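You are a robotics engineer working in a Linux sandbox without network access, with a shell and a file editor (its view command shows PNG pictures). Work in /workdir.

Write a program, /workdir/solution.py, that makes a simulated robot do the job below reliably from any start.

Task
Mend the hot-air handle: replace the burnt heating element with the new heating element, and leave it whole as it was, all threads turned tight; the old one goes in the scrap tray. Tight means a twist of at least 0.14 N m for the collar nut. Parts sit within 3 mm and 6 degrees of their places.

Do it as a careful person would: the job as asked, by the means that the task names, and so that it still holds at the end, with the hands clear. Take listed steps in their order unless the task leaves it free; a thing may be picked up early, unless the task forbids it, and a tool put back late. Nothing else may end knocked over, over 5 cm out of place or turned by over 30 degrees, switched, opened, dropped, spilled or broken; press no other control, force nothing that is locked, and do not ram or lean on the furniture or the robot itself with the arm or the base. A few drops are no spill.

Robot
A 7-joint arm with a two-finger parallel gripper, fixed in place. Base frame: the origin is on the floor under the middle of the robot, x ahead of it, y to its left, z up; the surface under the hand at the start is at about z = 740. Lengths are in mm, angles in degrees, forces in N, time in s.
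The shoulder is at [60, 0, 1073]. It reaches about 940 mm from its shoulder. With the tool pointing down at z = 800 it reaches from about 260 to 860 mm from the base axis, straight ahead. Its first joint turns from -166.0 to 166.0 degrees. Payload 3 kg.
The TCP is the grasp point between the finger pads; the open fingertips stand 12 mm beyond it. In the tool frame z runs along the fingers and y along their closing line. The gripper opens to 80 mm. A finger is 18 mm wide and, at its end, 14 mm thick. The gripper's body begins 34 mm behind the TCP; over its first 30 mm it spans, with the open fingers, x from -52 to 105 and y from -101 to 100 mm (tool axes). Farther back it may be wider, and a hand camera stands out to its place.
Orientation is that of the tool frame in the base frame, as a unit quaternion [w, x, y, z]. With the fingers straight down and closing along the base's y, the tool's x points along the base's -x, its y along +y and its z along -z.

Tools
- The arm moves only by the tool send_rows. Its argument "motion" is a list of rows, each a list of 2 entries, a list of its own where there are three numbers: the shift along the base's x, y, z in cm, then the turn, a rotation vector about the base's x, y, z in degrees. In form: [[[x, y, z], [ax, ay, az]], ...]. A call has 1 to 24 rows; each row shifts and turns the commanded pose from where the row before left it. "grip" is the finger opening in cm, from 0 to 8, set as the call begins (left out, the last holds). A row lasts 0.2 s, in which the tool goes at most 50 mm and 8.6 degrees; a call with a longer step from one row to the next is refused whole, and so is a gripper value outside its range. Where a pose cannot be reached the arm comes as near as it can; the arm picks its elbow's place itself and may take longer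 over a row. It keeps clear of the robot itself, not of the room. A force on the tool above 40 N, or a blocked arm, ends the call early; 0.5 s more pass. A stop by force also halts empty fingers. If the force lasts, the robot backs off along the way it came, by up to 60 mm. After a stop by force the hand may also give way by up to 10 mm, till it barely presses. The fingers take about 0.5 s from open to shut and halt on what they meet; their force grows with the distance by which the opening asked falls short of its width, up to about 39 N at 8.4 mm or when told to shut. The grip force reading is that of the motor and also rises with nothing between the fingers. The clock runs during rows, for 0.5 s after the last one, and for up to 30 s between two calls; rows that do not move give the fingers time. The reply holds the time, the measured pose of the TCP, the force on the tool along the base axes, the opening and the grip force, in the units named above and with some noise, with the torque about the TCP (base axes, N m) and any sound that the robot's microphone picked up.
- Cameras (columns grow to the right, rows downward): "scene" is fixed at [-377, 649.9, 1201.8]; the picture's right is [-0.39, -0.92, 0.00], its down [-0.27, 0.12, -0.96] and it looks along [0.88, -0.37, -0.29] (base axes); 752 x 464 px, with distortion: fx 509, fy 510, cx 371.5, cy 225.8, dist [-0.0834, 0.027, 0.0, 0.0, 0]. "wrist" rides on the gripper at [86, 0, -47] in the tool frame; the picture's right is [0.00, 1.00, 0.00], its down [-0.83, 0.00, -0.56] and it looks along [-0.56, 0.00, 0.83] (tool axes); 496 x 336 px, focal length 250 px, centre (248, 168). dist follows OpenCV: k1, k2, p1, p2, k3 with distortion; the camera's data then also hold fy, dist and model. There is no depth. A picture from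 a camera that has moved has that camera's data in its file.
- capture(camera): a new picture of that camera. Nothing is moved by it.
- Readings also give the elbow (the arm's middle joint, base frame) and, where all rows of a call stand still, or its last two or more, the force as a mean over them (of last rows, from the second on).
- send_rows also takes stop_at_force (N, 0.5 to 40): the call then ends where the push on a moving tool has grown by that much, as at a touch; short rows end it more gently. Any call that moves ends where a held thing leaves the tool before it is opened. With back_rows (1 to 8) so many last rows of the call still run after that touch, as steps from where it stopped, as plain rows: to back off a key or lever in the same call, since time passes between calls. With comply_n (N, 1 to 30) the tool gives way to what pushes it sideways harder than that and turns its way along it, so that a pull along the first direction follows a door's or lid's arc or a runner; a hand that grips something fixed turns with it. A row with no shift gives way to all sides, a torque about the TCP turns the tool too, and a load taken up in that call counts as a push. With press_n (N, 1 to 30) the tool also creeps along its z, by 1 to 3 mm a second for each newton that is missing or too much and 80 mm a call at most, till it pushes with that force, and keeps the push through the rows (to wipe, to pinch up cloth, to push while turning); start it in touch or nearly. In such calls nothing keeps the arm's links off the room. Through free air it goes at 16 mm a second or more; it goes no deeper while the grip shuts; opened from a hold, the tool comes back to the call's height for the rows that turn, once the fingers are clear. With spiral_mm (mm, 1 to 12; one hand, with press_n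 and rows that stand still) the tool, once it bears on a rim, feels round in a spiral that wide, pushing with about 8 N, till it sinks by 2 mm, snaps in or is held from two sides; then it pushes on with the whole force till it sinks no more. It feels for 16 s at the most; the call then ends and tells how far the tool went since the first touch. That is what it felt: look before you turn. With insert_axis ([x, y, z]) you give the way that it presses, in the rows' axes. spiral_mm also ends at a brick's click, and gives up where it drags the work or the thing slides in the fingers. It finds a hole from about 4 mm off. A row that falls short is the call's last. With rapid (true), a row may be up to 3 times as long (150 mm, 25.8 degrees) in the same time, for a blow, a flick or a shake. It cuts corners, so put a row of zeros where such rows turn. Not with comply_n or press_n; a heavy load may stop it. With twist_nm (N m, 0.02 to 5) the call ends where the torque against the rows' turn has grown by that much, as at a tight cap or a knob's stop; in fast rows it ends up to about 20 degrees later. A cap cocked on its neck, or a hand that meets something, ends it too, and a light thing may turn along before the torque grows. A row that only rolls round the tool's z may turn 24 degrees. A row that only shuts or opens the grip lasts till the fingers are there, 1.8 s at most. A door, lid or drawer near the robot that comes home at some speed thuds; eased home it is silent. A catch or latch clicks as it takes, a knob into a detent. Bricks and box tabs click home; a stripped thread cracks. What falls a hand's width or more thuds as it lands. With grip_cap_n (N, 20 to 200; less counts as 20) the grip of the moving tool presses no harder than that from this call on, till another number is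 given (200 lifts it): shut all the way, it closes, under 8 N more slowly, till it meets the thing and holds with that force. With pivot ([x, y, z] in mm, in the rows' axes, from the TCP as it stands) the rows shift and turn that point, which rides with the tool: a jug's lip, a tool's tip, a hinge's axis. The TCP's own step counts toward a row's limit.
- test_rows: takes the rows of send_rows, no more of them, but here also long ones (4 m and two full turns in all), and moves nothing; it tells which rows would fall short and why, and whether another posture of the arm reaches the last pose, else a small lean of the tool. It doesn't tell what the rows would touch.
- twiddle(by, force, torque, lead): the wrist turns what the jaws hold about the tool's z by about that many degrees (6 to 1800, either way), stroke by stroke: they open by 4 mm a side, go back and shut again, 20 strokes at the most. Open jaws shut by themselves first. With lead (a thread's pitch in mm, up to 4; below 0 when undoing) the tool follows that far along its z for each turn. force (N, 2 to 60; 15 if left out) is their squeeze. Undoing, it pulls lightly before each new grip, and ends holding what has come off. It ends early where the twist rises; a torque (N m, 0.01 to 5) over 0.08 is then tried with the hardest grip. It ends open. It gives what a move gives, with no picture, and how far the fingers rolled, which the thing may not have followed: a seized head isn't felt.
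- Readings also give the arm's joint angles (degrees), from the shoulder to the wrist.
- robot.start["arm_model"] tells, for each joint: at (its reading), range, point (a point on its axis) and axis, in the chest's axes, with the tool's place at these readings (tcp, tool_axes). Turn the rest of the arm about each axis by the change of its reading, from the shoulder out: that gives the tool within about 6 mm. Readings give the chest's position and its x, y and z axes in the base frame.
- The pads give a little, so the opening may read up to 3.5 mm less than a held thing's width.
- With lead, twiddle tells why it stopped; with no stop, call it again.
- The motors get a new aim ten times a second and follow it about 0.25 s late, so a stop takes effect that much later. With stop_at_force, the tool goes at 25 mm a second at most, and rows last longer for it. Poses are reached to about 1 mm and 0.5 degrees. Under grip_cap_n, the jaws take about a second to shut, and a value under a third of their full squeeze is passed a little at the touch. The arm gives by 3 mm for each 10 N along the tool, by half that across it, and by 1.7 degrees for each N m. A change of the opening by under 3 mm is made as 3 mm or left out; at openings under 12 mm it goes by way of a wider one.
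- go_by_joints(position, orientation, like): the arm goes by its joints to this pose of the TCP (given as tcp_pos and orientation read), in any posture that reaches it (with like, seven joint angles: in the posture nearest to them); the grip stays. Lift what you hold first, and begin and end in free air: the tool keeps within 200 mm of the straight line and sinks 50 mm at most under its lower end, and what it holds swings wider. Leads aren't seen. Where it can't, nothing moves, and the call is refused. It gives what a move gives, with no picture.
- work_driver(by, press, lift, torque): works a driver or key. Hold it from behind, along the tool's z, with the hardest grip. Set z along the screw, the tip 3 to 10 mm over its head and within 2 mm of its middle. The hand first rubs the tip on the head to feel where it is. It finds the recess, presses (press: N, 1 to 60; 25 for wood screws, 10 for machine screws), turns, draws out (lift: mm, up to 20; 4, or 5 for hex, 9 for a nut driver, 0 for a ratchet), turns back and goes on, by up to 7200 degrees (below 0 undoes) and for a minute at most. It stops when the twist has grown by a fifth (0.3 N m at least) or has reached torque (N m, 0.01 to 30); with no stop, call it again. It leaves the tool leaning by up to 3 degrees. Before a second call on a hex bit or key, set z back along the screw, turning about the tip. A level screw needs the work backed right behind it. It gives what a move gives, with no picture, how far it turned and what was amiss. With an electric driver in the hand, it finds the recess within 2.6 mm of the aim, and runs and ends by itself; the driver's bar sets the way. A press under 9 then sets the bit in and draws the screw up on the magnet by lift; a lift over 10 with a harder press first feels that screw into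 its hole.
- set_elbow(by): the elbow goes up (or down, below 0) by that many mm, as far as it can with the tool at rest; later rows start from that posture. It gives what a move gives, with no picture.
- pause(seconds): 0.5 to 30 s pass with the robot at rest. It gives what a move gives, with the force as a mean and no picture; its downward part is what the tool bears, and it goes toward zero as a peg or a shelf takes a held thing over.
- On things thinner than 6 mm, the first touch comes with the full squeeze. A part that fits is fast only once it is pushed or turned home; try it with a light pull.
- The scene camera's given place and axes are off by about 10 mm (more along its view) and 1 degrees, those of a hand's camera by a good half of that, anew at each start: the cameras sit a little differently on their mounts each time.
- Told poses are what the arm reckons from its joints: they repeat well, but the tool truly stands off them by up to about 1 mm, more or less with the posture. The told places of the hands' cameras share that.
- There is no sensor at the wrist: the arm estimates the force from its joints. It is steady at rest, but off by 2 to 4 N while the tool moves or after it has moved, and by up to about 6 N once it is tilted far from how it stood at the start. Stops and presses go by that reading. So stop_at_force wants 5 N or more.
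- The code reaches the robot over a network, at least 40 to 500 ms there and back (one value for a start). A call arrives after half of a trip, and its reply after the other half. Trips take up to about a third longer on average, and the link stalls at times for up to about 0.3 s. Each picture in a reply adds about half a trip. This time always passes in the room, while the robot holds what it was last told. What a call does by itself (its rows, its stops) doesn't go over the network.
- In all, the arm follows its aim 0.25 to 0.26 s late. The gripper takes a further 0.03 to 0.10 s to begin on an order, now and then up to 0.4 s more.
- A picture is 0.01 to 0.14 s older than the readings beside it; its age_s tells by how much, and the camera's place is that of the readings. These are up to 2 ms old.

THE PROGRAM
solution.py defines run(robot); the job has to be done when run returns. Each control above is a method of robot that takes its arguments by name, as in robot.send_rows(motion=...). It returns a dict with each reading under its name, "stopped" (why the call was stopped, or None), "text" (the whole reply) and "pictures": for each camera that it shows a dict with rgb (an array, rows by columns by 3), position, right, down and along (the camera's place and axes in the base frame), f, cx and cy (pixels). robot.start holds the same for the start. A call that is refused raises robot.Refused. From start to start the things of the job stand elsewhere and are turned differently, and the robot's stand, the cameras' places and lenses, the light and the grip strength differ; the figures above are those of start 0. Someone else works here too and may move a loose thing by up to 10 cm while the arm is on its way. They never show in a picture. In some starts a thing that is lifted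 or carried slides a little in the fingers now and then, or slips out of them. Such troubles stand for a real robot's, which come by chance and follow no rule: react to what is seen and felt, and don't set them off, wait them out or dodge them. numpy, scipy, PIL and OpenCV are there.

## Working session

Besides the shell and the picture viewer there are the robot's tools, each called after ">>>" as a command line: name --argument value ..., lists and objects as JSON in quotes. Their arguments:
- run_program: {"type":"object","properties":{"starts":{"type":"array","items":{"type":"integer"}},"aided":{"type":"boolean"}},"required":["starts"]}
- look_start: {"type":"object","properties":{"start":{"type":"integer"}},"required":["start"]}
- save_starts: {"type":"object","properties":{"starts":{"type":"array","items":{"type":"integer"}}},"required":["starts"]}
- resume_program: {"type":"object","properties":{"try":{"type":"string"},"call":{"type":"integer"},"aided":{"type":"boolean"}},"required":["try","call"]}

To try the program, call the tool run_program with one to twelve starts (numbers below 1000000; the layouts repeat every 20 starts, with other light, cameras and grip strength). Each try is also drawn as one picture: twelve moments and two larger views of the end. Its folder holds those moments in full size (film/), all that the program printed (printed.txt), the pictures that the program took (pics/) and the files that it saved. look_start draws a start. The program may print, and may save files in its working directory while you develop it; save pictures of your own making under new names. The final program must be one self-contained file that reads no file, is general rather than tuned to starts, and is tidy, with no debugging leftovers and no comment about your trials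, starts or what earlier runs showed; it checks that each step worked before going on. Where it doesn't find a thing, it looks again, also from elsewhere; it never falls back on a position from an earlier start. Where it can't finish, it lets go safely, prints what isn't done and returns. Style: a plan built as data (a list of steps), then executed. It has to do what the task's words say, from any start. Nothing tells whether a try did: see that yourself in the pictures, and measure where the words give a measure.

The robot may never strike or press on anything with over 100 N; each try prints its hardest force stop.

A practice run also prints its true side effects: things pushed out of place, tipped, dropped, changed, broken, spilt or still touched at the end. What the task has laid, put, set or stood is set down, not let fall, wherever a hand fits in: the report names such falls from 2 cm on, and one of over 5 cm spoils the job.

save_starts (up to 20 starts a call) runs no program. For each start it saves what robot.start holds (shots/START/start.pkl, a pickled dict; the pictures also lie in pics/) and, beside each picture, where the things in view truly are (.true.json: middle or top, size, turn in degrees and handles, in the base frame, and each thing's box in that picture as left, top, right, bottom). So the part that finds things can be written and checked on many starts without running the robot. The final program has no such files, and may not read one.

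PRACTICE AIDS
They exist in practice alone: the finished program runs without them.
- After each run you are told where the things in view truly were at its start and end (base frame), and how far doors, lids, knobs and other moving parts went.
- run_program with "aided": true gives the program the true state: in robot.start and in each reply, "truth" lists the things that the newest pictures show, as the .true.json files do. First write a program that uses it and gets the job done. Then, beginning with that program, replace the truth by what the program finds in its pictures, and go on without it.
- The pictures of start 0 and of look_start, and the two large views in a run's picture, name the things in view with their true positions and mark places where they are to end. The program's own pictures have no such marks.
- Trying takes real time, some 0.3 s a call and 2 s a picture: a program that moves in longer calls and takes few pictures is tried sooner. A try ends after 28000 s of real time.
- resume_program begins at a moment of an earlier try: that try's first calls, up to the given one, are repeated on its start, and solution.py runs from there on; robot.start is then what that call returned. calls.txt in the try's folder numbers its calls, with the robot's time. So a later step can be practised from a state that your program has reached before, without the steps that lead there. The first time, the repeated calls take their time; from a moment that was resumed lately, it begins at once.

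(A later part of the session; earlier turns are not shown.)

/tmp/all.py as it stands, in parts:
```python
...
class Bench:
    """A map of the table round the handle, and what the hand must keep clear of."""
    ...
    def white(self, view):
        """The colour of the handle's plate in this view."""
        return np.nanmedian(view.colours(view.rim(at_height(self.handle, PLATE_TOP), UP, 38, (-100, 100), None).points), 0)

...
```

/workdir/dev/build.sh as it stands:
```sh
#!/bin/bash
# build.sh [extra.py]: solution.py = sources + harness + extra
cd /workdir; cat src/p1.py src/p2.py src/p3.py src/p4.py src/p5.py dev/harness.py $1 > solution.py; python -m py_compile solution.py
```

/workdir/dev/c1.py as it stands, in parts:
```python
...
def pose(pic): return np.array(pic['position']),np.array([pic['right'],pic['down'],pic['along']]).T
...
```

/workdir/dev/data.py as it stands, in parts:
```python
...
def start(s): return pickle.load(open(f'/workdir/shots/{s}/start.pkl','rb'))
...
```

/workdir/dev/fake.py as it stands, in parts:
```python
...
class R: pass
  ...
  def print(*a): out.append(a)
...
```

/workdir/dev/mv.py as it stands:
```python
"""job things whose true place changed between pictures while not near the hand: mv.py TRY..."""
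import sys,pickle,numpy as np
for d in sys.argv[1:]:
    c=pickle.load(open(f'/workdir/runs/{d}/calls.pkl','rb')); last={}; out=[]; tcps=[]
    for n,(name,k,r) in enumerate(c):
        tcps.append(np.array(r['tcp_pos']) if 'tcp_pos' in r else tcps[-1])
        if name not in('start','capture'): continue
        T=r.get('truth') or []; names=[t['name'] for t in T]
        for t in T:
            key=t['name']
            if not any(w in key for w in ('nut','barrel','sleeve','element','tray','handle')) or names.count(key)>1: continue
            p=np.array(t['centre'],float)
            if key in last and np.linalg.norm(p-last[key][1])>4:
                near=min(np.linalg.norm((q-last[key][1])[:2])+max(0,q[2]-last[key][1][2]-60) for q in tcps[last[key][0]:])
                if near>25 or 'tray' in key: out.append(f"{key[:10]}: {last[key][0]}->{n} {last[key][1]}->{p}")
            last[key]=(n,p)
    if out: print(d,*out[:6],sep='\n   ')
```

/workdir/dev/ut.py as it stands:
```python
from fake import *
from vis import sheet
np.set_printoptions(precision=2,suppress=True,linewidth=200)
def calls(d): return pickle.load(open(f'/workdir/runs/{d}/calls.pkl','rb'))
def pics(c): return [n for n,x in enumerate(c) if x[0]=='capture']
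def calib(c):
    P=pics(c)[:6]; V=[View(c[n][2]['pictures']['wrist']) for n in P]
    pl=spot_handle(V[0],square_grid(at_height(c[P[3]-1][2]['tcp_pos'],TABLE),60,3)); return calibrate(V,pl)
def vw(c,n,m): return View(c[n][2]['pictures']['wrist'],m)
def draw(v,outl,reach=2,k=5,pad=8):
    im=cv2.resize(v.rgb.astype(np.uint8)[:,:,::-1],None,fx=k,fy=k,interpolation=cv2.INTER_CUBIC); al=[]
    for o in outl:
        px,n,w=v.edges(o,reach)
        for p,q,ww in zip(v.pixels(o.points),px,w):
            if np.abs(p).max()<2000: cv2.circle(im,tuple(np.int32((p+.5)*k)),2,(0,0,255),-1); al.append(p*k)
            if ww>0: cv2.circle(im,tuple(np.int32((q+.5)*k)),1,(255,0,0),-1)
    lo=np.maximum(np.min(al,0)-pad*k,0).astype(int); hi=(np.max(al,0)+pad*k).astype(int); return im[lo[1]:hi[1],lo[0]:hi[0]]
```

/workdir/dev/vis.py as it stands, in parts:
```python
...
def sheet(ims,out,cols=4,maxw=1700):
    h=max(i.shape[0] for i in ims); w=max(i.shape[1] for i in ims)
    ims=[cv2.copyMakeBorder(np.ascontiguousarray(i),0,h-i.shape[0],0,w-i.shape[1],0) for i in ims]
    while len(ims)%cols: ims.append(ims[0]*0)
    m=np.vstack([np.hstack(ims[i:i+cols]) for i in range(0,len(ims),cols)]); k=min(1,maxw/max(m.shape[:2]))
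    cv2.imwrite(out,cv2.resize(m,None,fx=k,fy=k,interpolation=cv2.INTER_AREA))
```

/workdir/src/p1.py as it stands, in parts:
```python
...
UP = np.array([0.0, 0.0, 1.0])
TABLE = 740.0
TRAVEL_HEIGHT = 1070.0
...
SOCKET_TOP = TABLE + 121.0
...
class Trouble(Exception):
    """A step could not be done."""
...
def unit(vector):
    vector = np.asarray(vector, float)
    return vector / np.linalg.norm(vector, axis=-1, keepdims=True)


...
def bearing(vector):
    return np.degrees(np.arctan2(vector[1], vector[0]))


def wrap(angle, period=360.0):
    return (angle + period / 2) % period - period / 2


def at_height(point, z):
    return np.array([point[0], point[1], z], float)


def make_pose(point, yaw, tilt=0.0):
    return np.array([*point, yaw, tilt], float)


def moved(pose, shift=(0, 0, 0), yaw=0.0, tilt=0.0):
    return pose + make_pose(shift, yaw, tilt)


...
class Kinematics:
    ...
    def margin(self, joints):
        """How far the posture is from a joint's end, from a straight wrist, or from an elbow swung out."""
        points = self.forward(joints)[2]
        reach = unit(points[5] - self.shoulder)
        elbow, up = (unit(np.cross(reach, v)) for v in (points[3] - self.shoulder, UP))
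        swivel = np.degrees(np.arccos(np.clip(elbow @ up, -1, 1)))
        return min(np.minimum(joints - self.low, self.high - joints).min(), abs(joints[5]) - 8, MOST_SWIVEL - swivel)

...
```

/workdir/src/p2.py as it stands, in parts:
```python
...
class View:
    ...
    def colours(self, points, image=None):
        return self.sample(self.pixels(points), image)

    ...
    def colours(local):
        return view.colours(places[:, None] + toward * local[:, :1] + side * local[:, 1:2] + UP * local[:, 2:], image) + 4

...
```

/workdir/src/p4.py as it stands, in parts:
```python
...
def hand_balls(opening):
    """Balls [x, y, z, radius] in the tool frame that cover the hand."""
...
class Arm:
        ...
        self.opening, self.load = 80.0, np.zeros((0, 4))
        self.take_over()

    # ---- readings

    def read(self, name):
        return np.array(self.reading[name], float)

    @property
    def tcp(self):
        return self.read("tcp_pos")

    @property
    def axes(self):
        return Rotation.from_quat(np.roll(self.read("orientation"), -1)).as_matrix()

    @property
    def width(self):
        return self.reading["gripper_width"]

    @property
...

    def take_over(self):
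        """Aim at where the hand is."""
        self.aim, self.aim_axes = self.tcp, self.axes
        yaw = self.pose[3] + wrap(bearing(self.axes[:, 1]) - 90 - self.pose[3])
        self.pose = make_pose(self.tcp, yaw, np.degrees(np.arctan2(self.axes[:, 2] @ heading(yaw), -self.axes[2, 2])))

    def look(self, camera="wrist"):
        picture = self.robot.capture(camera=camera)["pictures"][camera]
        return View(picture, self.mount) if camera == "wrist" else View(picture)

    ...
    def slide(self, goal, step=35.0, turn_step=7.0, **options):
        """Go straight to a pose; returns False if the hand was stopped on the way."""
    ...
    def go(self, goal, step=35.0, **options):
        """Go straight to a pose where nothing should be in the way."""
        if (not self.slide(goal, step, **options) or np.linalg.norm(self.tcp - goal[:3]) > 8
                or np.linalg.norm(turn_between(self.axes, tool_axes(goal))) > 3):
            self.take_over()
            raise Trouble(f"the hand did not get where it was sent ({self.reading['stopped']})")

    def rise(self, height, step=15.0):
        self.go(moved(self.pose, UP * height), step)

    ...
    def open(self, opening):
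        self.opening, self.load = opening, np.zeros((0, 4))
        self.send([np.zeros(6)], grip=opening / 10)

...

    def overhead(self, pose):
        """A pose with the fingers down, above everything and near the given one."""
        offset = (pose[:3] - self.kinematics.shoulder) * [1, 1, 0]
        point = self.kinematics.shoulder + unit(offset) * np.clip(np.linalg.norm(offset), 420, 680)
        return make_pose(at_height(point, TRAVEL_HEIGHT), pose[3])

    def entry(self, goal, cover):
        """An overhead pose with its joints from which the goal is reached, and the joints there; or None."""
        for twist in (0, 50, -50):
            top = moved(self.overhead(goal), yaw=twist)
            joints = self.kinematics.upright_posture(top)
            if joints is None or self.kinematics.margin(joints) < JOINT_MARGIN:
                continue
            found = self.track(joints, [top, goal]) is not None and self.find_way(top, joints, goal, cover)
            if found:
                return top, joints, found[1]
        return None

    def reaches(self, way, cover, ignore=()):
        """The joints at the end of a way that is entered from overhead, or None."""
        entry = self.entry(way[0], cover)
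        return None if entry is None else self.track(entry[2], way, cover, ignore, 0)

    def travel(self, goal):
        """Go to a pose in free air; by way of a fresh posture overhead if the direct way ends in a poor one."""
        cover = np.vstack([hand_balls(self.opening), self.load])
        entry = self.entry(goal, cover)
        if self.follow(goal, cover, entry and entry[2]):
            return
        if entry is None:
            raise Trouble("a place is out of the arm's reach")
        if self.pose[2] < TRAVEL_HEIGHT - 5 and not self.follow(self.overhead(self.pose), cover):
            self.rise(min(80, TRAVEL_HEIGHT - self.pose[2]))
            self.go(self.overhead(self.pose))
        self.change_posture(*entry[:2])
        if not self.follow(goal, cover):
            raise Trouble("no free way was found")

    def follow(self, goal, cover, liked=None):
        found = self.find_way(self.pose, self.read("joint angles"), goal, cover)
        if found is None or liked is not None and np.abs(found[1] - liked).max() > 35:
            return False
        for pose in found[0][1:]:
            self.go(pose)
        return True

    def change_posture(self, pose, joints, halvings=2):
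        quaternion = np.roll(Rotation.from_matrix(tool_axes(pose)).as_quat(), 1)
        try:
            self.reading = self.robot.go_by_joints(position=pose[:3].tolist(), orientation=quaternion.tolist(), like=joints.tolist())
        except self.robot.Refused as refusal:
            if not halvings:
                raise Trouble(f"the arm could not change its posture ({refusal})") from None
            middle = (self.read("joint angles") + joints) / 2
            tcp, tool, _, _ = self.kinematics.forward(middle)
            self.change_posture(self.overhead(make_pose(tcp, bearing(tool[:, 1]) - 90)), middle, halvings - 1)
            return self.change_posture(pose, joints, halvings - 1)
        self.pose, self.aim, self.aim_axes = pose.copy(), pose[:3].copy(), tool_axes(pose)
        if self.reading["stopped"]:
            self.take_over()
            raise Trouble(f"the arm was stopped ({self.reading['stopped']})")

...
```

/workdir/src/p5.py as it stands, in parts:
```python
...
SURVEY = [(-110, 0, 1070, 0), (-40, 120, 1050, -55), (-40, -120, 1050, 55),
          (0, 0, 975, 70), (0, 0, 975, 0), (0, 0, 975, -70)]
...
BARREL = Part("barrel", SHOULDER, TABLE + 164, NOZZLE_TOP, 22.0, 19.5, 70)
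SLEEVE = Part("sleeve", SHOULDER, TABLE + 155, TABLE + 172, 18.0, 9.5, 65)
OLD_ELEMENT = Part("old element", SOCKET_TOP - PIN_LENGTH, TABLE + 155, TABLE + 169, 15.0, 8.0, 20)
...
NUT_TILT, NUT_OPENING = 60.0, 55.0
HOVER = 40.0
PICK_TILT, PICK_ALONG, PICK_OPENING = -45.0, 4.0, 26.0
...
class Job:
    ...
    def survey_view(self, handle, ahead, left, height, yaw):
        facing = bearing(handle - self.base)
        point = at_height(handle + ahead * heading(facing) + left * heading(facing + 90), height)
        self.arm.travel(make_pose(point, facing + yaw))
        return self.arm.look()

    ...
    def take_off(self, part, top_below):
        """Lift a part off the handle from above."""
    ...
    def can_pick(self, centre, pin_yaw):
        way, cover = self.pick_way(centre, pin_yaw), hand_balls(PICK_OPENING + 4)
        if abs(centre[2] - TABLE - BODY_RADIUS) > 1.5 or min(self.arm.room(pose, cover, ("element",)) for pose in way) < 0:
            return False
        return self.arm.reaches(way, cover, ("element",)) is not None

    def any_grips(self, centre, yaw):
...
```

View /workdir/runs/025_start24/film.png

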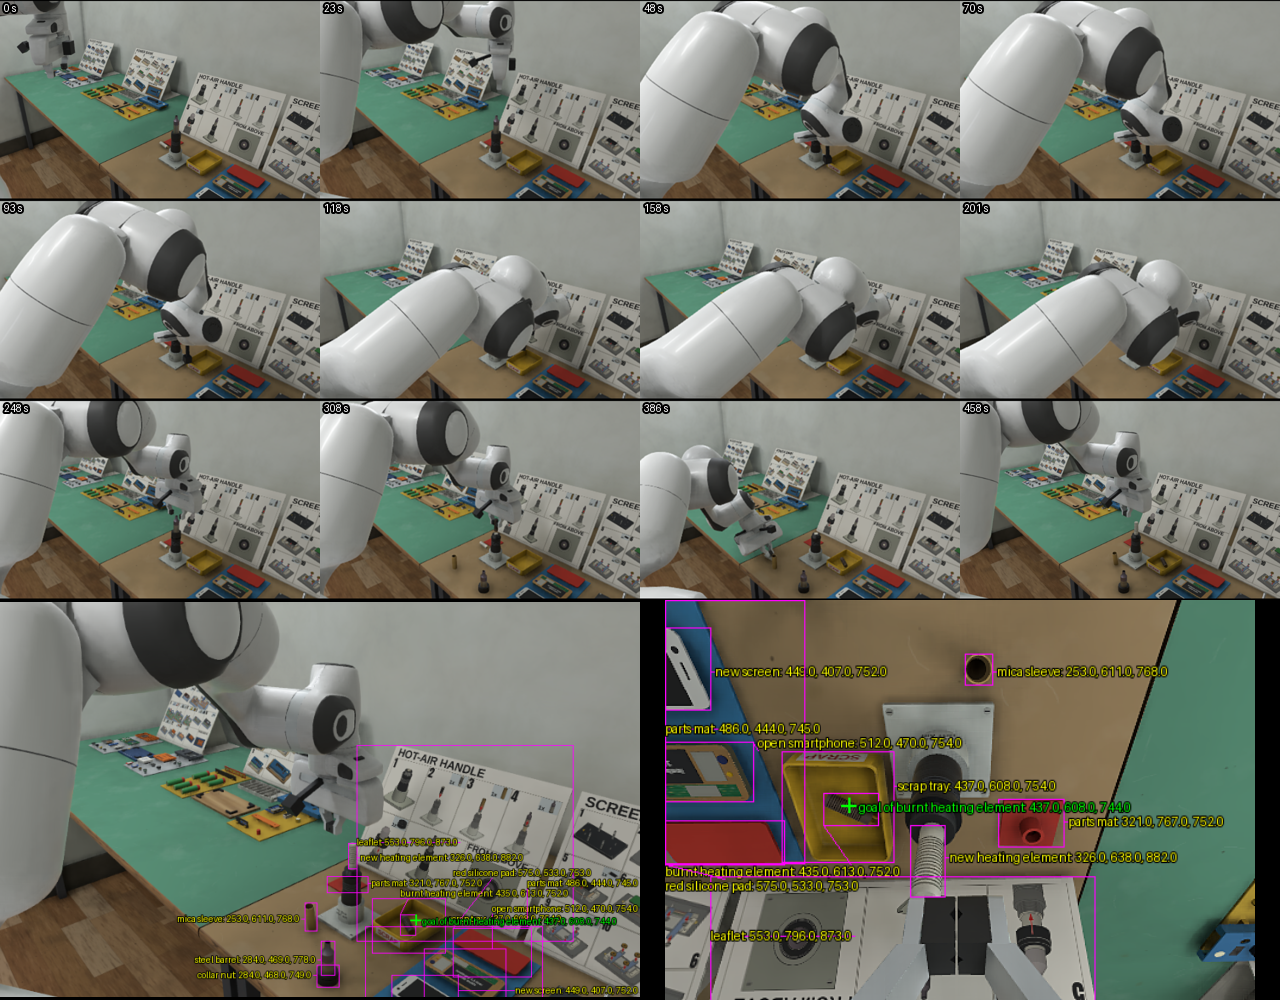

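```bash
cd /workdir; python dev/mv.py 025_start{20,21,22,23,24,27} | head -20; python - <<'E'
def sub(f,a,b):
    s=open(f).read(); assert s.count(a)==1,(f,a,s.count(a)); open(f,'w').write(s.replace(a,b))
f='src/p4.py'
sub(f,'''    def overhead(self, pose):
        """A pose with the fingers down, above everything and near the given one."""
        offset = (pose[:3] - self.kinematics.shoulder) * [1, 1, 0]
        point = self.kinematics.shoulder + unit(offset) * np.clip(np.linalg.norm(offset), 420, 680)
        return make_pose(at_height(point, TRAVEL_HEIGHT), pose[3])
''','''    def overhead(self, pose):
        """Poses with the fingers down, above everything and near the given one."""
        offset = (pose[:3] - self.kinematics.shoulder) * [1, 1, 0]
        point = self.kinematics.shoulder + unit(offset) * np.clip(np.linalg.norm(offset), 440, 680)
        return [make_pose(at_height(point, TRAVEL_HEIGHT), pose[3] + twist) for twist in (0, 50, -50)]
''')
sub(f,'''        for twist in (0, 50, -50):
            top = moved(self.overhead(goal), yaw=twist)
''','''        for top in self.overhead(goal):
''')
sub(f,'''        if self.pose[2] < TRAVEL_HEIGHT - 5 and not self.follow(self.overhead(self.pose), cover):
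            self.rise(min(80, TRAVEL_HEIGHT - self.pose[2]))
            self.go(self.overhead(self.pose))
        self.change_posture(*entry[:2])
        if not self.follow(goal, cover):
            raise Trouble("no free way was found")
''','''        self.withdraw()
        self.change_posture(*entry[:2])
        if not self.follow(goal, cover):
            raise Trouble("no free way was found")

    def withdraw(self):
        """Bring the hand up above everything."""
        while self.pose[2] < TRAVEL_HEIGHT - 5 and not any(self.follow(top, self.cover) for top in self.overhead(self.pose)):
            inward = (self.overhead(self.pose)[0] - self.pose)[:3] * [1, 1, 0]
            self.go(moved(self.pose, 30 * UP + inward / 8, tilt=np.clip(-self.pose[4], -4, 4)))
''')
sub(f,'''        cover = np.vstack([hand_balls(self.opening), self.load])
        entry = self.entry(goal, cover)
''','''        cover = self.cover
        entry = self.entry(goal, cover)
''')
sub(f,'''    def take_over(self):''','''    @property
    def cover(self):
        return np.vstack([hand_balls(self.opening), self.load])

    def take_over(self):''')
sub(f,"self.overhead(make_pose(tcp, bearing(tool[:, 1]) - 90)), middle","self.overhead(make_pose(tcp, bearing(tool[:, 1]) - 90))[0], middle")
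f='src/p5.py'
sub(f,"HOVER = 40.0","HOVER = 50.0")
sub(f,'''        return self.arm.reaches(way, cover, ("element",)) is not None
''','''        joints = self.arm.reaches(way, cover, ("element",))
        return joints is not None and self.arm.kinematics.margin(joints) > 20
''')
E
cat > dev/drop.py <<'E'

# ---- dev: drop each part on its way and survey
import random
def _drop(job, part, top):
    arm, b = job.arm, job.bench
    random.seed(int(abs(job.robot.start['pictures']['wrist']['rgb'].astype(int).sum())) + int(top))
    job.take_off(part, top)
    goal = make_pose(at_height(b.handle + np.array([-140, -90]) @ b.axes + np.r_[[random.uniform(-30, 30), random.uniform(-40, 240)] @ b.axes], arm.pose[2] - random.uniform(0, 70)), arm.pose[3])
    if part is OLD_ELEMENT: goal[:2] = b.tray[0][:2]
    f = random.choice([0.0, 0.1, 0.25, 0.4, 0.55, 0.7, 0.85]) if part is not BARREL else random.uniform(0.3, 0.9)
    mid = arm.pose + f * (goal - arm.pose); mid[2] = arm.pose[2] if f < 0.3 else mid[2]
    arm.slide(mid)
    step = random.choice([8, 15, 30]); end = moved(mid, unit(goal[:3] - mid[:3]) * step * 4)
    if f >= 0.3:
        arm.slide(moved(mid, -unit(goal[:3] - mid[:3]) * step * [1, 1, 0])); arm.slide(end, step, grip=(part.width + 6) / 10)
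    arm.open(50); print('dropped', part.name, f, step, arm.sounds[-3:])
    arm.withdraw()
    for where in SURVEY: job.survey_view(b.handle, *where)
    arm.look('scene')
PLAN = PLAN[:2] + [('d', _drop, BARREL, SLEEVE.top), ('d', _drop, SLEEVE, OLD_ELEMENT.top), ('d', _drop, OLD_ELEMENT, SOCKET_TOP)]
E
bash dev/build.sh dev/drop.py
```

```text
(no output)
```

>>> run_program --starts '[25,26,28,29,30,31,32,33,34,35]' --aided true

```text
start 25: the program ran to its end; ended at 283 s after 156 calls; force stops 0; side effects: none; picture: runs/026_start25/film.png
truly, at the start (base frame, mm): steel barrel middle [291.0, 532.0, 896.0], turned -45.0 degrees; new heating element middle [361.0, 666.0, 749.0], turned -121.0 degrees; collar nut middle [291.0, 532.0, 856.0], turned -45.0 degrees; scrap top [405.0, 496.0, 744.0], turned -42.0 degrees; end fence middle [465.0, 174.0, 750.0], turned 135.0 degrees
truly, at the end (base frame, mm): mica sleeve middle [291.0, 532.0, 885.0], turned -45.0 degrees; steel barrel middle [223.0, 350.0, 755.0], turned 14.0 degrees; new heating element middle [361.0, 666.0, 749.0], turned -121.0 degrees; collar nut middle [208.0, 360.0, 759.0], turned -83.0 degrees; scrap top [405.0, 496.0, 744.0], turned -42.0 degrees; scrap tray middle [405.0, 496.0, 754.0], turned -42.0 degrees; parts mat middle [323.0, 703.0, 752.0], turned -32.0 degrees; washer middle [311.0, 287.0, 752.0], turned -45.0 degrees; open smartphone middle [477.0, 363.0, 754.0], turned -45.0 degrees; parts mat middle [450.0, 337.0, 745.0], turned -45.0 degrees; new screen middle [414.0, 301.0, 752.0], turned -45.0 degrees; red silicone pad middle [540.0, 426.0, 753.0], turned -45.0 degrees; leaflet middle [535.0, 725.0, 873.0], turned -43.0 degrees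; washer middle [341.0, 257.0, 752.0], turned -45.0 degrees; washer middle [371.0, 228.0, 752.0], turned -45.0 degrees; washer middle [400.0, 198.0, 752.0], turned -45.0 degrees
Stopped: the old element was not between the fingers. Not done: d.

start 26: the program ran to its end; ended at 348 s after 181 calls; force stops 0; side effects: ha burnt was dropped, not set down; picture: runs/026_start26/film.png
truly, at the start (base frame, mm): steel barrel middle [532.0, 70.0, 896.0], turned -90.0 degrees; new heating element middle [577.0, 171.0, 747.0], turned -119.0 degrees; collar nut middle [532.0, 70.0, 856.0], turned -90.0 degrees; scrap top [599.0, -31.0, 744.0], turned -86.0 degrees; end fence middle [402.0, -305.0, 750.0], turned 90.0 degrees; washer middle [373.0, -243.0, 752.0], turned -90.0 degrees; washer middle [373.0, -201.0, 752.0], turned -90.0 degrees; new screen middle [455.0, -180.0, 752.0], turned -90.0 degrees; washer middle [373.0, -159.0, 752.0], turned -90.0 degrees; clamp bar middle [372.0, -415.0, 745.0], turned 0.0 degrees; clamp bar middle [432.0, -415.0, 745.0], turned 0.0 degrees; washer middle [373.0, -117.0, 752.0], turned -90.0 degrees
truly, at the end (base frame, mm): mica sleeve middle [438.0, 39.0, 767.0], turned -90.0 degrees; steel barrel middle [487.0, -20.0, 755.0], turned -175.0 degrees; new heating element middle [577.0, 171.0, 747.0], turned -119.0 degrees; collar nut middle [484.0, -3.0, 759.0], turned 155.0 degrees; burnt heating element middle [590.0, 42.0, 753.0], turned -91.0 degrees; scrap top [599.0, -31.0, 744.0], turned -86.0 degrees; parts mat middle [638.0, 79.0, 752.0], turned -92.0 degrees; scrap tray middle [599.0, -31.0, 754.0], turned -86.0 degrees; leaflet middle [797.0, 27.0, 873.0], turned -88.0 degrees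; washer middle [373.0, -117.0, 752.0], turned -90.0 degrees; open smartphone middle [544.0, -180.0, 754.0], turned -90.0 degrees; parts mat middle [507.0, -180.0, 745.0], turned -90.0 degrees; new screen middle [455.0, -180.0, 752.0], turned -90.0 degrees; red silicone pad middle [633.0, -180.0, 753.0], turned -90.0 degrees; washer middle [373.0, -159.0, 752.0], turned -90.0 degrees; washer middle [373.0, -201.0, 752.0], turned -90.0 degrees

start 28: the program ran to its end; ended at 257 s after 154 calls; force stops 0; side effects: none; picture: runs/026_start28/film.png
truly, at the start (base frame, mm): steel barrel middle [482.0, 170.0, 896.0], turned -90.0 degrees; new heating element middle [375.0, 89.0, 747.0], turned 28.0 degrees; collar nut middle [482.0, 170.0, 856.0], turned -90.0 degrees; scrap top [559.0, 66.0, 744.0], turned -85.0 degrees
truly, at the end (base frame, mm): mica sleeve middle [481.0, 170.0, 885.0], turned -89.0 degrees; steel barrel middle [375.0, 162.0, 756.0], turned -106.0 degrees; new heating element middle [375.0, 89.0, 747.0], turned 28.0 degrees; collar nut middle [390.0, 160.0, 759.0], turned -101.0 degrees; burnt heating element middle [482.0, 170.0, 882.0], turned -90.0 degrees; scrap top [559.0, 66.0, 744.0], turned -85.0 degrees; parts mat middle [585.0, 239.0, 752.0], turned -120.0 degrees; scrap tray middle [559.0, 66.0, 754.0], turned -85.0 degrees; washer middle [323.0, -17.0, 752.0], turned -90.0 degrees; open smartphone middle [494.0, -80.0, 754.0], turned -90.0 degrees; parts mat middle [457.0, -80.0, 745.0], turned -90.0 degrees; leaflet middle [773.0, 136.0, 873.0], turned -88.0 degrees; new screen middle [405.0, -80.0, 752.0], turned -90.0 degrees; red silicone pad middle [583.0, -80.0, 753.0], turned -90.0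 degrees; washer middle [323.0, -59.0, 752.0], turned -90.0 degrees; washer middle [323.0, -101.0, 752.0], turned -90.0 degrees
Stopped: the old element was not between the fingers. Not done: d.

start 29: the program ran to its end; ended at 301 s after 179 calls; force stops 0; side effects: ha barrel on the floor; ha nut on the floor; ha burnt was dropped, not set down; picture: runs/026_start29/film.png
truly, at the start (base frame, mm): steel barrel middle [326.0, 567.0, 896.0], turned -45.0 degrees; new heating element middle [273.0, 492.0, 747.0], turned 48.0 degrees; collar nut middle [326.0, 567.0, 856.0], turned -45.0 degrees; scrap top [421.0, 513.0, 744.0], turned -39.0 degrees; washer middle [406.0, 263.0, 752.0], turned -45.0 degrees; washer middle [435.0, 234.0, 752.0], turned -45.0 degrees; washer middle [376.0, 293.0, 752.0], turned -45.0 degrees; washer middle [346.0, 323.0, 752.0], turned -45.0 degrees; end fence middle [500.0, 210.0, 750.0], turned 135.0 degrees; new screen middle [449.0, 336.0, 752.0], turned -45.0 degrees; parts mat middle [486.0, 373.0, 745.0], turned -45.0 degrees; clamp bar middle [556.0, 111.0, 745.0], turned 45.0 degrees; open smartphone middle [512.0, 399.0, 754.0], turned -45.0 degrees; clamp bar middle [599.0, 154.0, 745.0], turned 45.0 degrees
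truly, at the end (base frame, mm): mica sleeve middle [218.0, 517.0, 767.0], turned -45.0 degrees; new heating element middle [271.0, 489.0, 748.0], turned 49.0 degrees; burnt heating element middle [393.0, 554.0, 748.0], turned 140.0 degrees; scrap top [423.0, 511.0, 744.0], turned -40.0 degrees; scrap tray middle [423.0, 511.0, 754.0], turned -40.0 degrees; parts mat middle [291.0, 683.0, 752.0], turned -68.0 degrees; leaflet middle [547.0, 733.0, 873.0], turned -43.0 degrees; washer middle [346.0, 323.0, 752.0], turned -45.0 degrees; open smartphone middle [512.0, 399.0, 754.0], turned -45.0 degrees; parts mat middle [486.0, 373.0, 745.0], turned -45.0 degrees; new screen middle [449.0, 336.0, 752.0], turned -45.0 degrees; red silicone pad middle [575.0, 462.0, 753.0], turned -45.0 degrees; washer middle [376.0, 293.0, 752.0], turned -45.0 degrees; washer middle [406.0, 263.0, 752.0], turned -45.0 degrees; washer middle [435.0, 234.0, 752.0], turned -45.0 degrees

start 30: the program ran to its end; ended at 220 s after 127 calls; force stops 0; side effects: ha barrel is still touched; picture: runs/026_start30/film.png
truly, at the start (base frame, mm): steel barrel middle [221.0, 532.0, 896.0], turned -45.0 degrees; new heating element middle [132.0, 673.0, 750.0], turned -75.0 degrees; collar nut middle [221.0, 532.0, 856.0], turned -45.0 degrees; scrap top [333.0, 503.0, 744.0], turned -51.0 degrees
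truly, at the end (base frame, mm): steel barrel middle [216.0, 537.0, 946.0], turned -45.0 degrees; new heating element middle [132.0, 673.0, 750.0], turned -75.0 degrees; collar nut middle [217.0, 535.0, 906.0], turned 6.0 degrees; burnt heating element middle [220.0, 533.0, 884.0], turned -45.0 degrees; scrap top [333.0, 503.0, 744.0], turned -51.0 degrees; scrap tray middle [333.0, 503.0, 754.0], turned -51.0 degrees; parts mat middle [183.0, 668.0, 752.0], turned -33.0 degrees; leaflet middle [446.0, 692.0, 873.0], turned -47.0 degrees; washer middle [240.0, 287.0, 752.0], turned -45.0 degrees; open smartphone middle [406.0, 363.0, 754.0], turned -45.0 degrees; parts mat middle [380.0, 337.0, 745.0], turned -45.0 degrees; new screen middle [343.0, 301.0, 752.0], turned -45.0 degrees; red silicone pad middle [469.0, 426.0, 753.0], turned -45.0 degrees; washer middle [270.0, 257.0, 752.0], turned -45.0 degrees; washer middle [300.0, 228.0, 752.0], turned -45.0 degrees; washer middle [330.0, 198.0, 752.0], turned -45.0 degrees
Stopped: the fingers met something on their way down. Not done: d; d.

start 31: the program ran to its end; ended at 306 s after 179 calls; force stops 0; side effects: ha burnt was dropped, not set down; picture: runs/026_start31/film.png
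truly, at the start (base frame, mm): steel barrel middle [256.0, 567.0, 896.0], turned -45.0 degrees; new heating element middle [337.0, 658.0, 747.0], turned -52.0 degrees; collar nut middle [256.0, 567.0, 856.0], turned -45.0 degrees; scrap top [386.0, 564.0, 744.0], turned -44.0 degrees; end fence middle [430.0, 210.0, 750.0], turned 135.0 degrees; washer middle [365.0, 233.0, 752.0], turned -45.0 degrees; washer middle [335.0, 263.0, 752.0], turned -45.0 degrees; new screen middle [378.0, 336.0, 752.0], turned -45.0 degrees; washer middle [305.0, 293.0, 752.0], turned -45.0 degrees; clamp bar middle [486.0, 111.0, 745.0], turned 45.0 degrees; clamp bar middle [528.0, 153.0, 745.0], turned 45.0 degrees; open smartphone middle [441.0, 399.0, 754.0], turned -45.0 degrees; parts mat middle [415.0, 373.0, 745.0], turned -45.0 degrees; washer middle [276.0, 322.0, 752.0], turned -45.0 degrees
truly, at the end (base frame, mm): mica sleeve middle [186.0, 550.0, 749.0], turned -154.0 degrees; steel barrel middle [169.0, 501.0, 778.0], turned -45.0 degrees; new heating element middle [337.0, 658.0, 747.0], turned -52.0 degrees; collar nut middle [170.0, 501.0, 749.0], turned -26.0 degrees; burnt heating element middle [375.0, 538.0, 752.0], turned -133.0 degrees; scrap top [387.0, 563.0, 744.0], turned -44.0 degrees; parts mat middle [138.0, 601.0, 752.0], turned -15.0 degrees; scrap tray middle [387.0, 563.0, 754.0], turned -44.0 degrees; leaflet middle [491.0, 738.0, 873.0], turned -42.0 degrees; washer middle [276.0, 322.0, 752.0], turned -45.0 degrees; open smartphone middle [441.0, 399.0, 754.0], turned -45.0 degrees; parts mat middle [415.0, 373.0, 745.0], turned -45.0 degrees; new screen middle [378.0, 336.0, 752.0], turned -45.0 degrees; red silicone pad middle [504.0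, 462.0, 753.0], turned -45.0 degrees; washer middle [305.0, 293.0, 752.0], turned -45.0 degrees; washer middle [335.0, 263.0, 752.0], turned -45.0 degrees

start 32: the program ran to its end; ended at 277 s after 178 calls; force stops 0; side effects: ha burnt was dropped, not set down; picture: runs/026_start32/film.png
truly, at the start (base frame, mm): steel barrel middle [327.0, 496.0, 896.0], turned -45.0 degrees; new heating element middle [247.0, 447.0, 747.0], turned -143.0 degrees; collar nut middle [327.0, 496.0, 856.0], turned -45.0 degrees; scrap top [440.0, 466.0, 744.0], turned -39.0 degrees
truly, at the end (base frame, mm): mica sleeve middle [279.0, 425.0, 749.0], turned 165.0 degrees; steel barrel middle [278.0, 343.0, 757.0], turned 59.0 degrees; new heating element middle [247.0, 447.0, 747.0], turned -143.0 degrees; collar nut middle [276.0, 345.0, 758.0], turned 63.0 degrees; burnt heating element middle [459.0, 465.0, 752.0], turned 90.0 degrees; scrap top [441.0, 467.0, 744.0], turned -40.0 degrees; scrap tray middle [441.0, 467.0, 754.0], turned -40.0 degrees; parts mat middle [309.0, 625.0, 752.0], turned -36.0 degrees; leaflet middle [566.0, 676.0, 873.0], turned -42.0 degrees; washer middle [346.0, 252.0, 752.0], turned -45.0 degrees; open smartphone middle [512.0, 328.0, 754.0], turned -45.0 degrees; parts mat middle [486.0, 302.0, 745.0], turned -45.0 degrees; new screen middle [449.0, 265.0, 752.0], turned -45.0 degrees; red silicone pad middle [575.0, 391.0, 753.0], turned -45.0 degrees; washer middle [376.0, 222.0, 752.0], turned -45.0 degrees; washer middle [406.0, 192.0, 752.0], turned -45.0 degrees

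start 33: the program ran to its end; ended at 300 s after 201 calls; force stops 0; side effects: none; picture: runs/026_start33/film.png
truly, at the start (base frame, mm): steel barrel middle [362.0, 603.0, 896.0], turned -45.0 degrees; new heating element middle [444.0, 763.0, 747.0], turned -167.0 degrees; collar nut middle [362.0, 603.0, 856.0], turned -45.0 degrees
truly, at the end (base frame, mm): mica sleeve middle [362.0, 603.0, 885.0], turned -43.0 degrees; steel barrel middle [342.0, 468.0, 778.0], turned -43.0 degrees; new heating element middle [444.0, 763.0, 747.0], turned -167.0 degrees; collar nut middle [342.0, 468.0, 749.0], turned -43.0 degrees; burnt heating element middle [362.0, 603.0, 882.0], turned -45.0 degrees; scrap top [474.0, 603.0, 744.0], turned -18.0 degrees; scrap tray middle [474.0, 603.0, 754.0], turned -18.0 degrees; parts mat middle [311.0, 700.0, 752.0], turned -38.0 degrees; washer middle [382.0, 358.0, 752.0], turned -45.0 degrees; open smartphone middle [547.0, 434.0, 754.0], turned -45.0 degrees; parts mat middle [521.0, 408.0, 745.0], turned -45.0 degrees; new screen middle [484.0, 371.0, 752.0], turned -45.0 degrees; red silicone pad middle [610.0, 497.0, 753.0], turned -45.0 degrees; leaflet middle [609.0, 795.0, 873.0], turned -44.0 degrees; washer middle [411.0, 328.0, 752.0], turned -45.0 degrees; washer middle [441.0, 299.0, 752.0], turned -45.0 degrees
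Stopped: the old element was not between the fingers. Not done: d.

start 34: the program ran to its end; ended at 265 s after 158 calls; force stops 0; side effects: none; picture: runs/026_start34/film.png
truly, at the start (base frame, mm): steel barrel middle [326.0, 567.0, 896.0], turned -45.0 degrees; new heating element middle [249.0, 538.0, 747.0], turned -98.0 degrees; collar nut middle [326.0, 567.0, 856.0], turned -45.0 degrees; scrap top [444.0, 530.0, 744.0], turned -45.0 degrees; washer middle [346.0, 323.0, 752.0], turned -45.0 degrees
truly, at the end (base frame, mm): mica sleeve middle [327.0, 567.0, 885.0], turned -45.0 degrees; steel barrel middle [207.0, 570.0, 759.0], turned -115.0 degrees; new heating element middle [249.0, 538.0, 747.0], turned -98.0 degrees; collar nut middle [204.0, 569.0, 760.0], turned -159.0 degrees; scrap top [444.0, 530.0, 744.0], turned -45.0 degrees; parts mat middle [349.0, 676.0, 752.0], turned -33.0 degrees; scrap tray middle [444.0, 530.0, 754.0], turned -45.0 degrees; washer middle [346.0, 323.0, 752.0], turned -45.0 degrees; open smartphone middle [512.0, 399.0, 754.0], turned -45.0 degrees; parts mat middle [486.0, 373.0, 745.0], turned -45.0 degrees; leaflet middle [561.0, 744.0, 873.0], turned -48.0 degrees; new screen middle [449.0, 336.0, 752.0], turned -45.0 degrees; red silicone pad middle [575.0, 462.0, 753.0], turned -45.0 degrees
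Stopped: the old element was not between the fingers. Not done: d.

start 35: the program ran to its end; ended at 338 s after 183 calls; force stops 0; side effects: ha burnt was dropped, not set down; picture: runs/026_start35/film.png
truly, at the start (base frame, mm): steel barrel middle [170.0, -482.0, 896.0], turned -180.0 degrees; new heating element middle [166.0, -595.0, 747.0], turned -52.0 degrees; collar nut middle [170.0, -482.0, 856.0], turned 180.0 degrees; scrap top [75.0, -553.0, 744.0], turned 176.0 degrees
truly, at the end (base frame, mm): mica sleeve middle [176.0, -441.0, 775.0], turned 180.0 degrees; steel barrel middle [195.0, -392.0, 778.0], turned 180.0 degrees; new heating element middle [166.0, -595.0, 747.0], turned -52.0 degrees; collar nut middle [195.0, -392.0, 749.0], turned -165.0 degrees; burnt heating element middle [98.0, -515.0, 762.0], turned 165.0 degrees; scrap top [76.0, -551.0, 744.0], turned 177.0 degrees; scrap tray middle [76.0, -551.0, 754.0], turned 177.0 degrees; parts mat middle [291.0, -549.0, 752.0], turned 174.0 degrees; leaflet middle [125.0, -756.0, 873.0], turned -180.0 degrees; washer middle [-17.0, -323.0, 752.0], turned -180.0 degrees; open smartphone middle [-80.0, -494.0, 754.0], turned -180.0 degrees; parts mat middle [-80.0, -457.0, 745.0], turned -180.0 degrees; new screen middle [-80.0, -405.0, 752.0], turned -180.0 degrees; red silicone pad middle [-80.0, -583.0, 753.0], turned -180.0 degrees; washer middle [-59.0, -323.0, 752.0], turned -180.0 degrees; washer middle [-101.0, -323.0, 752.0], turned -180.0 degrees
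```

```bash
cd /workdir; sed -i "s/T=r.get('truth') or \[\]; names/T=[dict(t,name='tray mat') if t['name']=='parts mat' and t['centre'][2]>749 else t for t in r.get('truth') or []]; names/" dev/mv.py; python dev/mv.py 024_start{0,1,2,3,4,5} 025_start{20,21,22,23,24,27} 026_start{25,26,28,29,30,31,32,33,34,35} | grep -vE 'mica|steel|collar|burnt' | grep -B1 '^   ' | head -20; grep -h dropped runs/026*/log.txt | cut -c1-70 | paste -sd' ' | cut -c1-1500
cd dev; cat > dd.py <<'E'
from ut import *
def sets(d):
    c=calls(d); P=[n for n in pics(c)]; out=[P[:6]]
    for i,n in enumerate(P):
        if 'scene' in c[n][2]['pictures'] and i>6: out.append(P[i-6:i])
    return c,out
if __name__=='__main__':
    ims=[]
    for d,k in (('026_start26',3),('026_start32',3),('026_start35',3),('026_start31',3)):
        c,S=sets(d)
        for i in (0,3):
            a,b=[c[S[j][i]][2]['pictures']['wrist']['rgb'] for j in (0,k)]
            df=np.abs(cv2.GaussianBlur(a.astype(np.float32),(0,0),1)-cv2.GaussianBlur(b.astype(np.float32),(0,0),1))
            ims+=[b[::-1,::-1,::-1],np.clip(df*6,0,255).astype(np.uint8)[::-1,::-1,::-1]]
    sheet(ims,'/workdir/dev/m0.png',4,1900)
E
python dd.py
```

```text
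## dropped barrel 0.6561679628308292 8 ['', 'thud', ''] ## dropped sleeve 0.0 30 ['', '', ''] ## dropped barrel 0.6457054125764476 30 ['', 'thud, thud', ''] ## dropped sleeve 0.7 8 ['', 'thud', ''] ## dropped old element 0.55 30 ['', 'thud', ''] ## dropped barrel 0.41037936132725034 8 ['', 'thud', ''] ## dropped sleeve 0.0 15 ['', '', ''] ## dropped barrel 0.389471241323171 15 ['', 'thud', 'thud, thud'] ## dropped sleeve 0.85 8 ['', 'thud', ''] ## dropped old element 0.55 15 ['', 'thud', ''] ## dropped barrel 0.8574297437525997 30 ['', '', ''] ## dropped barrel 0.8343696083050682 8 ['', 'thud', ''] ## dropped sleeve 0.85 15 ['', '', ''] ## dropped old element 0.7 8 ['', '', ''] ## dropped barrel 0.3097066885132672 15 ['', 'thud', ''] ## dropped sleeve 0.1 15 ['', '', 'thud'] ## dropped old element 0.4 30 ['', 'thud', ''] ## dropped barrel 0.8965453599772673 15 ['', 'thud, thud', ''] ## dropped sleeve 0.0 15 ['', '', ''] ## dropped barrel 0.45711309380840076 30 ['', 'thud', ''] ## dropped sleeve 0.0 8 ['', '', ''] ## dropped barrel 0.8635899601510011 8 ['', 'thud', ''] ## dropped sleeve 0.4 30 ['', 'thud', ''] ## dropped old element 0.85 15 ['', 'thud', '']
```

View /workdir/dev/m0.png

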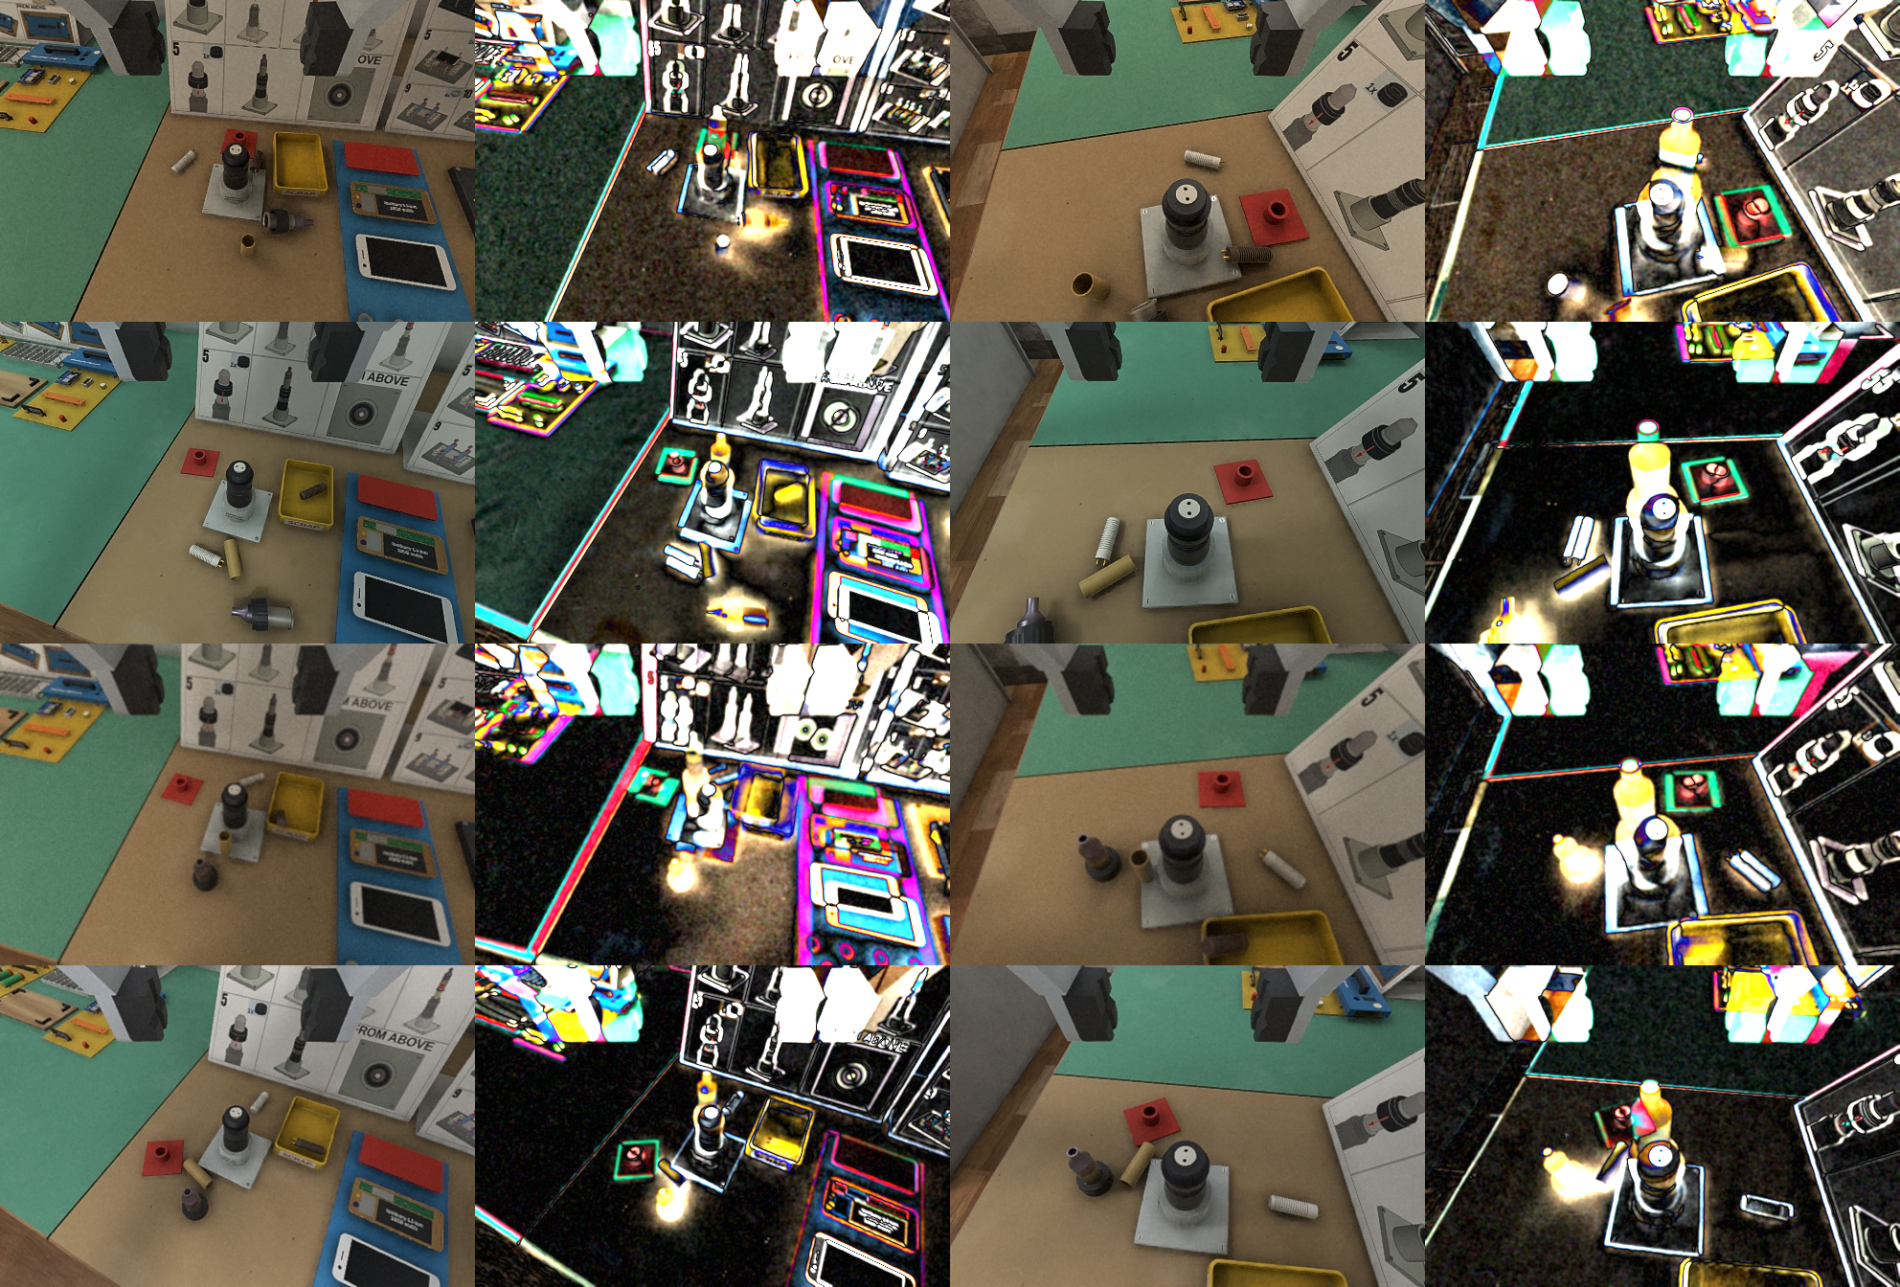

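```bash
cd /workdir/dev; cat > dd.py <<'E'
from ut import *
import copy
def sets(d):
    c=calls(d); P=[n for n in pics(c)]; out=[P[:6]]
    for i,n in enumerate(P):
        if 'scene' in c[n][2]['pictures'] and i>6: out.append(P[i-6:i])
    return c,out
def warp(old,new):
    g=np.stack(np.meshgrid(np.arange(496),np.arange(336)),-1); r=np.concatenate([(g-new.centre)/new.focal,np.ones((336,496,1))],-1)@new.axes.T
    t=np.clip((TABLE+4-new.place[2])/np.minimum(r[...,2:],-1e-3),0,2000); v=copy.copy(new); v.rgb=np.nan_to_num(old.colours(new.place+t*r),nan=100); return v
def tru(c,S):
    T={}
    for n in S:
        for t in c[n][2]['truth']: T[t['name']]=t
    return T
def build():
    D=[]
    for s in (25,26,28,29,30,31,32,33,34,35):
        c,S=sets(f'026_start{s}'); m,H,yaw,sh=calib(c); f=bearing(H-[60,0,0]); V0=[vw(c,n,m) for n in S[0]]
        for k in range(1,len(S)):
            V=[vw(c,n,m) for n in S[k]]; D.append(dict(s=s,k=k,H=H,yaw=f+wrap(yaw-f,90),V=V,V0=V0,W=[warp(a,b) for a,b in zip(V0,V)],T=tru(c,S[k])))
    return D
if __name__=='__main__':
    D=build(); pickle.dump([{k:([x.__dict__ for x in v] if k in('V','V0','W') else v) for k,v in d.items()} for d in D],open('/tmp/drops.pkl','wb'))
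    for d in D:
        b=Bench(d['H'],d['yaw']); o=[]
        def col(p):
            x=np.nanmedian([v.colours(np.array([p],float),cv2.GaussianBlur(v.rgb,(0,0),1))[0]/b.white(v) for v in d['V']],0); return f"{x[1]:.2f} {np.log(x[0]/x[1]):.2f} {np.log(x[2]/x[1]):.2f}"
        o.append('wood '+col(d['H']+np.array([-80,-80])@b.axes*1.0+0*UP))
        for n in ('mica sleeve','steel barrel','collar nut','burnt heating element','scrap'):
            t=d['T'].get(n); p=t and (t.get('centre') or t.get('top'))
            if t and p[2]<800 and (d['k']==3 or n!='scrap'): o.append(f"{n[:5]}({t.get('tilt')}) "+col(p))
        if d['k']==3 or d['k']==2 and d['s'] in (25,28,33,34): print(d['s'],*o,sep=' | ')
E
python dd.py
```

```text
25 | wood 0.72 0.19 -0.30 | steel(102) 0.62 0.06 -0.07 | colla(100) 0.26 0.01 0.04
26 | wood 0.64 0.21 -0.29 | mica (0) 0.62 0.25 -0.62 | steel(102) 0.23 0.03 -0.01 | colla(100) 0.22 0.03 -0.00 | burnt(104) 0.29 0.24 -0.15 | scrap(None) 0.81 0.27 -1.37
28 | wood 0.73 0.20 -0.28 | steel(105) 1.11 0.05 -0.02 | colla(98) 0.39 0.03 0.02
29 | wood 0.74 0.21 -0.30 | mica (0) 0.61 0.24 -0.53 | burnt(90) 0.25 0.19 -0.07 | scrap(None) 0.75 0.27 -1.30
31 | wood 0.84 0.21 -0.29 | mica (90) 0.88 0.20 -0.42 | steel(0) 0.41 0.21 0.03 | colla(0) 0.27 0.23 -0.21 | burnt(90) 0.33 0.18 -0.16 | scrap(None) 0.70 0.27 -1.30
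32 | wood 0.70 0.20 -0.29 | mica (90) 0.87 0.20 -0.46 | steel(85) 0.29 -0.01 0.05 | colla(90) 0.36 0.02 0.04 | burnt(90) 0.28 0.19 -0.18 | scrap(None) 0.34 0.21 -0.21
33 | wood 0.59 0.20 -0.29 | steel(0) 0.37 0.22 -0.01 | colla(0) 0.29 0.19 -0.27
34 | wood 0.75 0.20 -0.30 | steel(112) 0.91 0.04 -0.01 | colla(126) 0.73 0.04 -0.01
35 | wood 0.85 0.17 -0.29 | mica (0) 0.64 0.20 -0.44 | steel(0) 0.47 0.22 0.05 | colla(0) 0.37 0.21 -0.31 | burnt(53) 0.34 0.28 -0.22 | scrap(None) 0.94 0.24 -1.30
```

```bash
cd /workdir/dev; cat > h3.py <<'E'
from ut import *
import re
ims=[]
for d in ('024_start5','025_start21','025_start22','025_start23','025_start24','025_start27'):
    c=calls(d); L=open(f'/workdir/runs/{d}/log.txt').read()
    for n in re.findall(r'^(\d+) PIC look<come_down<put_back',L,re.M)+re.findall(r'^(\d+) PIC look<park',L,re.M)[2:3]+re.findall(r'^(\d+) PIC look<put_back',L,re.M)[1:2]:
        ims.append(cv2.resize(c[int(n)][2]['pictures']['wrist']['rgb'][110:290,190:306,::-1][::-1,::-1],None,fx=1.6,fy=1.6,interpolation=cv2.INTER_CUBIC))
sheet(ims,'/workdir/dev/m0.png',9,1700)
E
python h3.py
```

```text
(no output)
```

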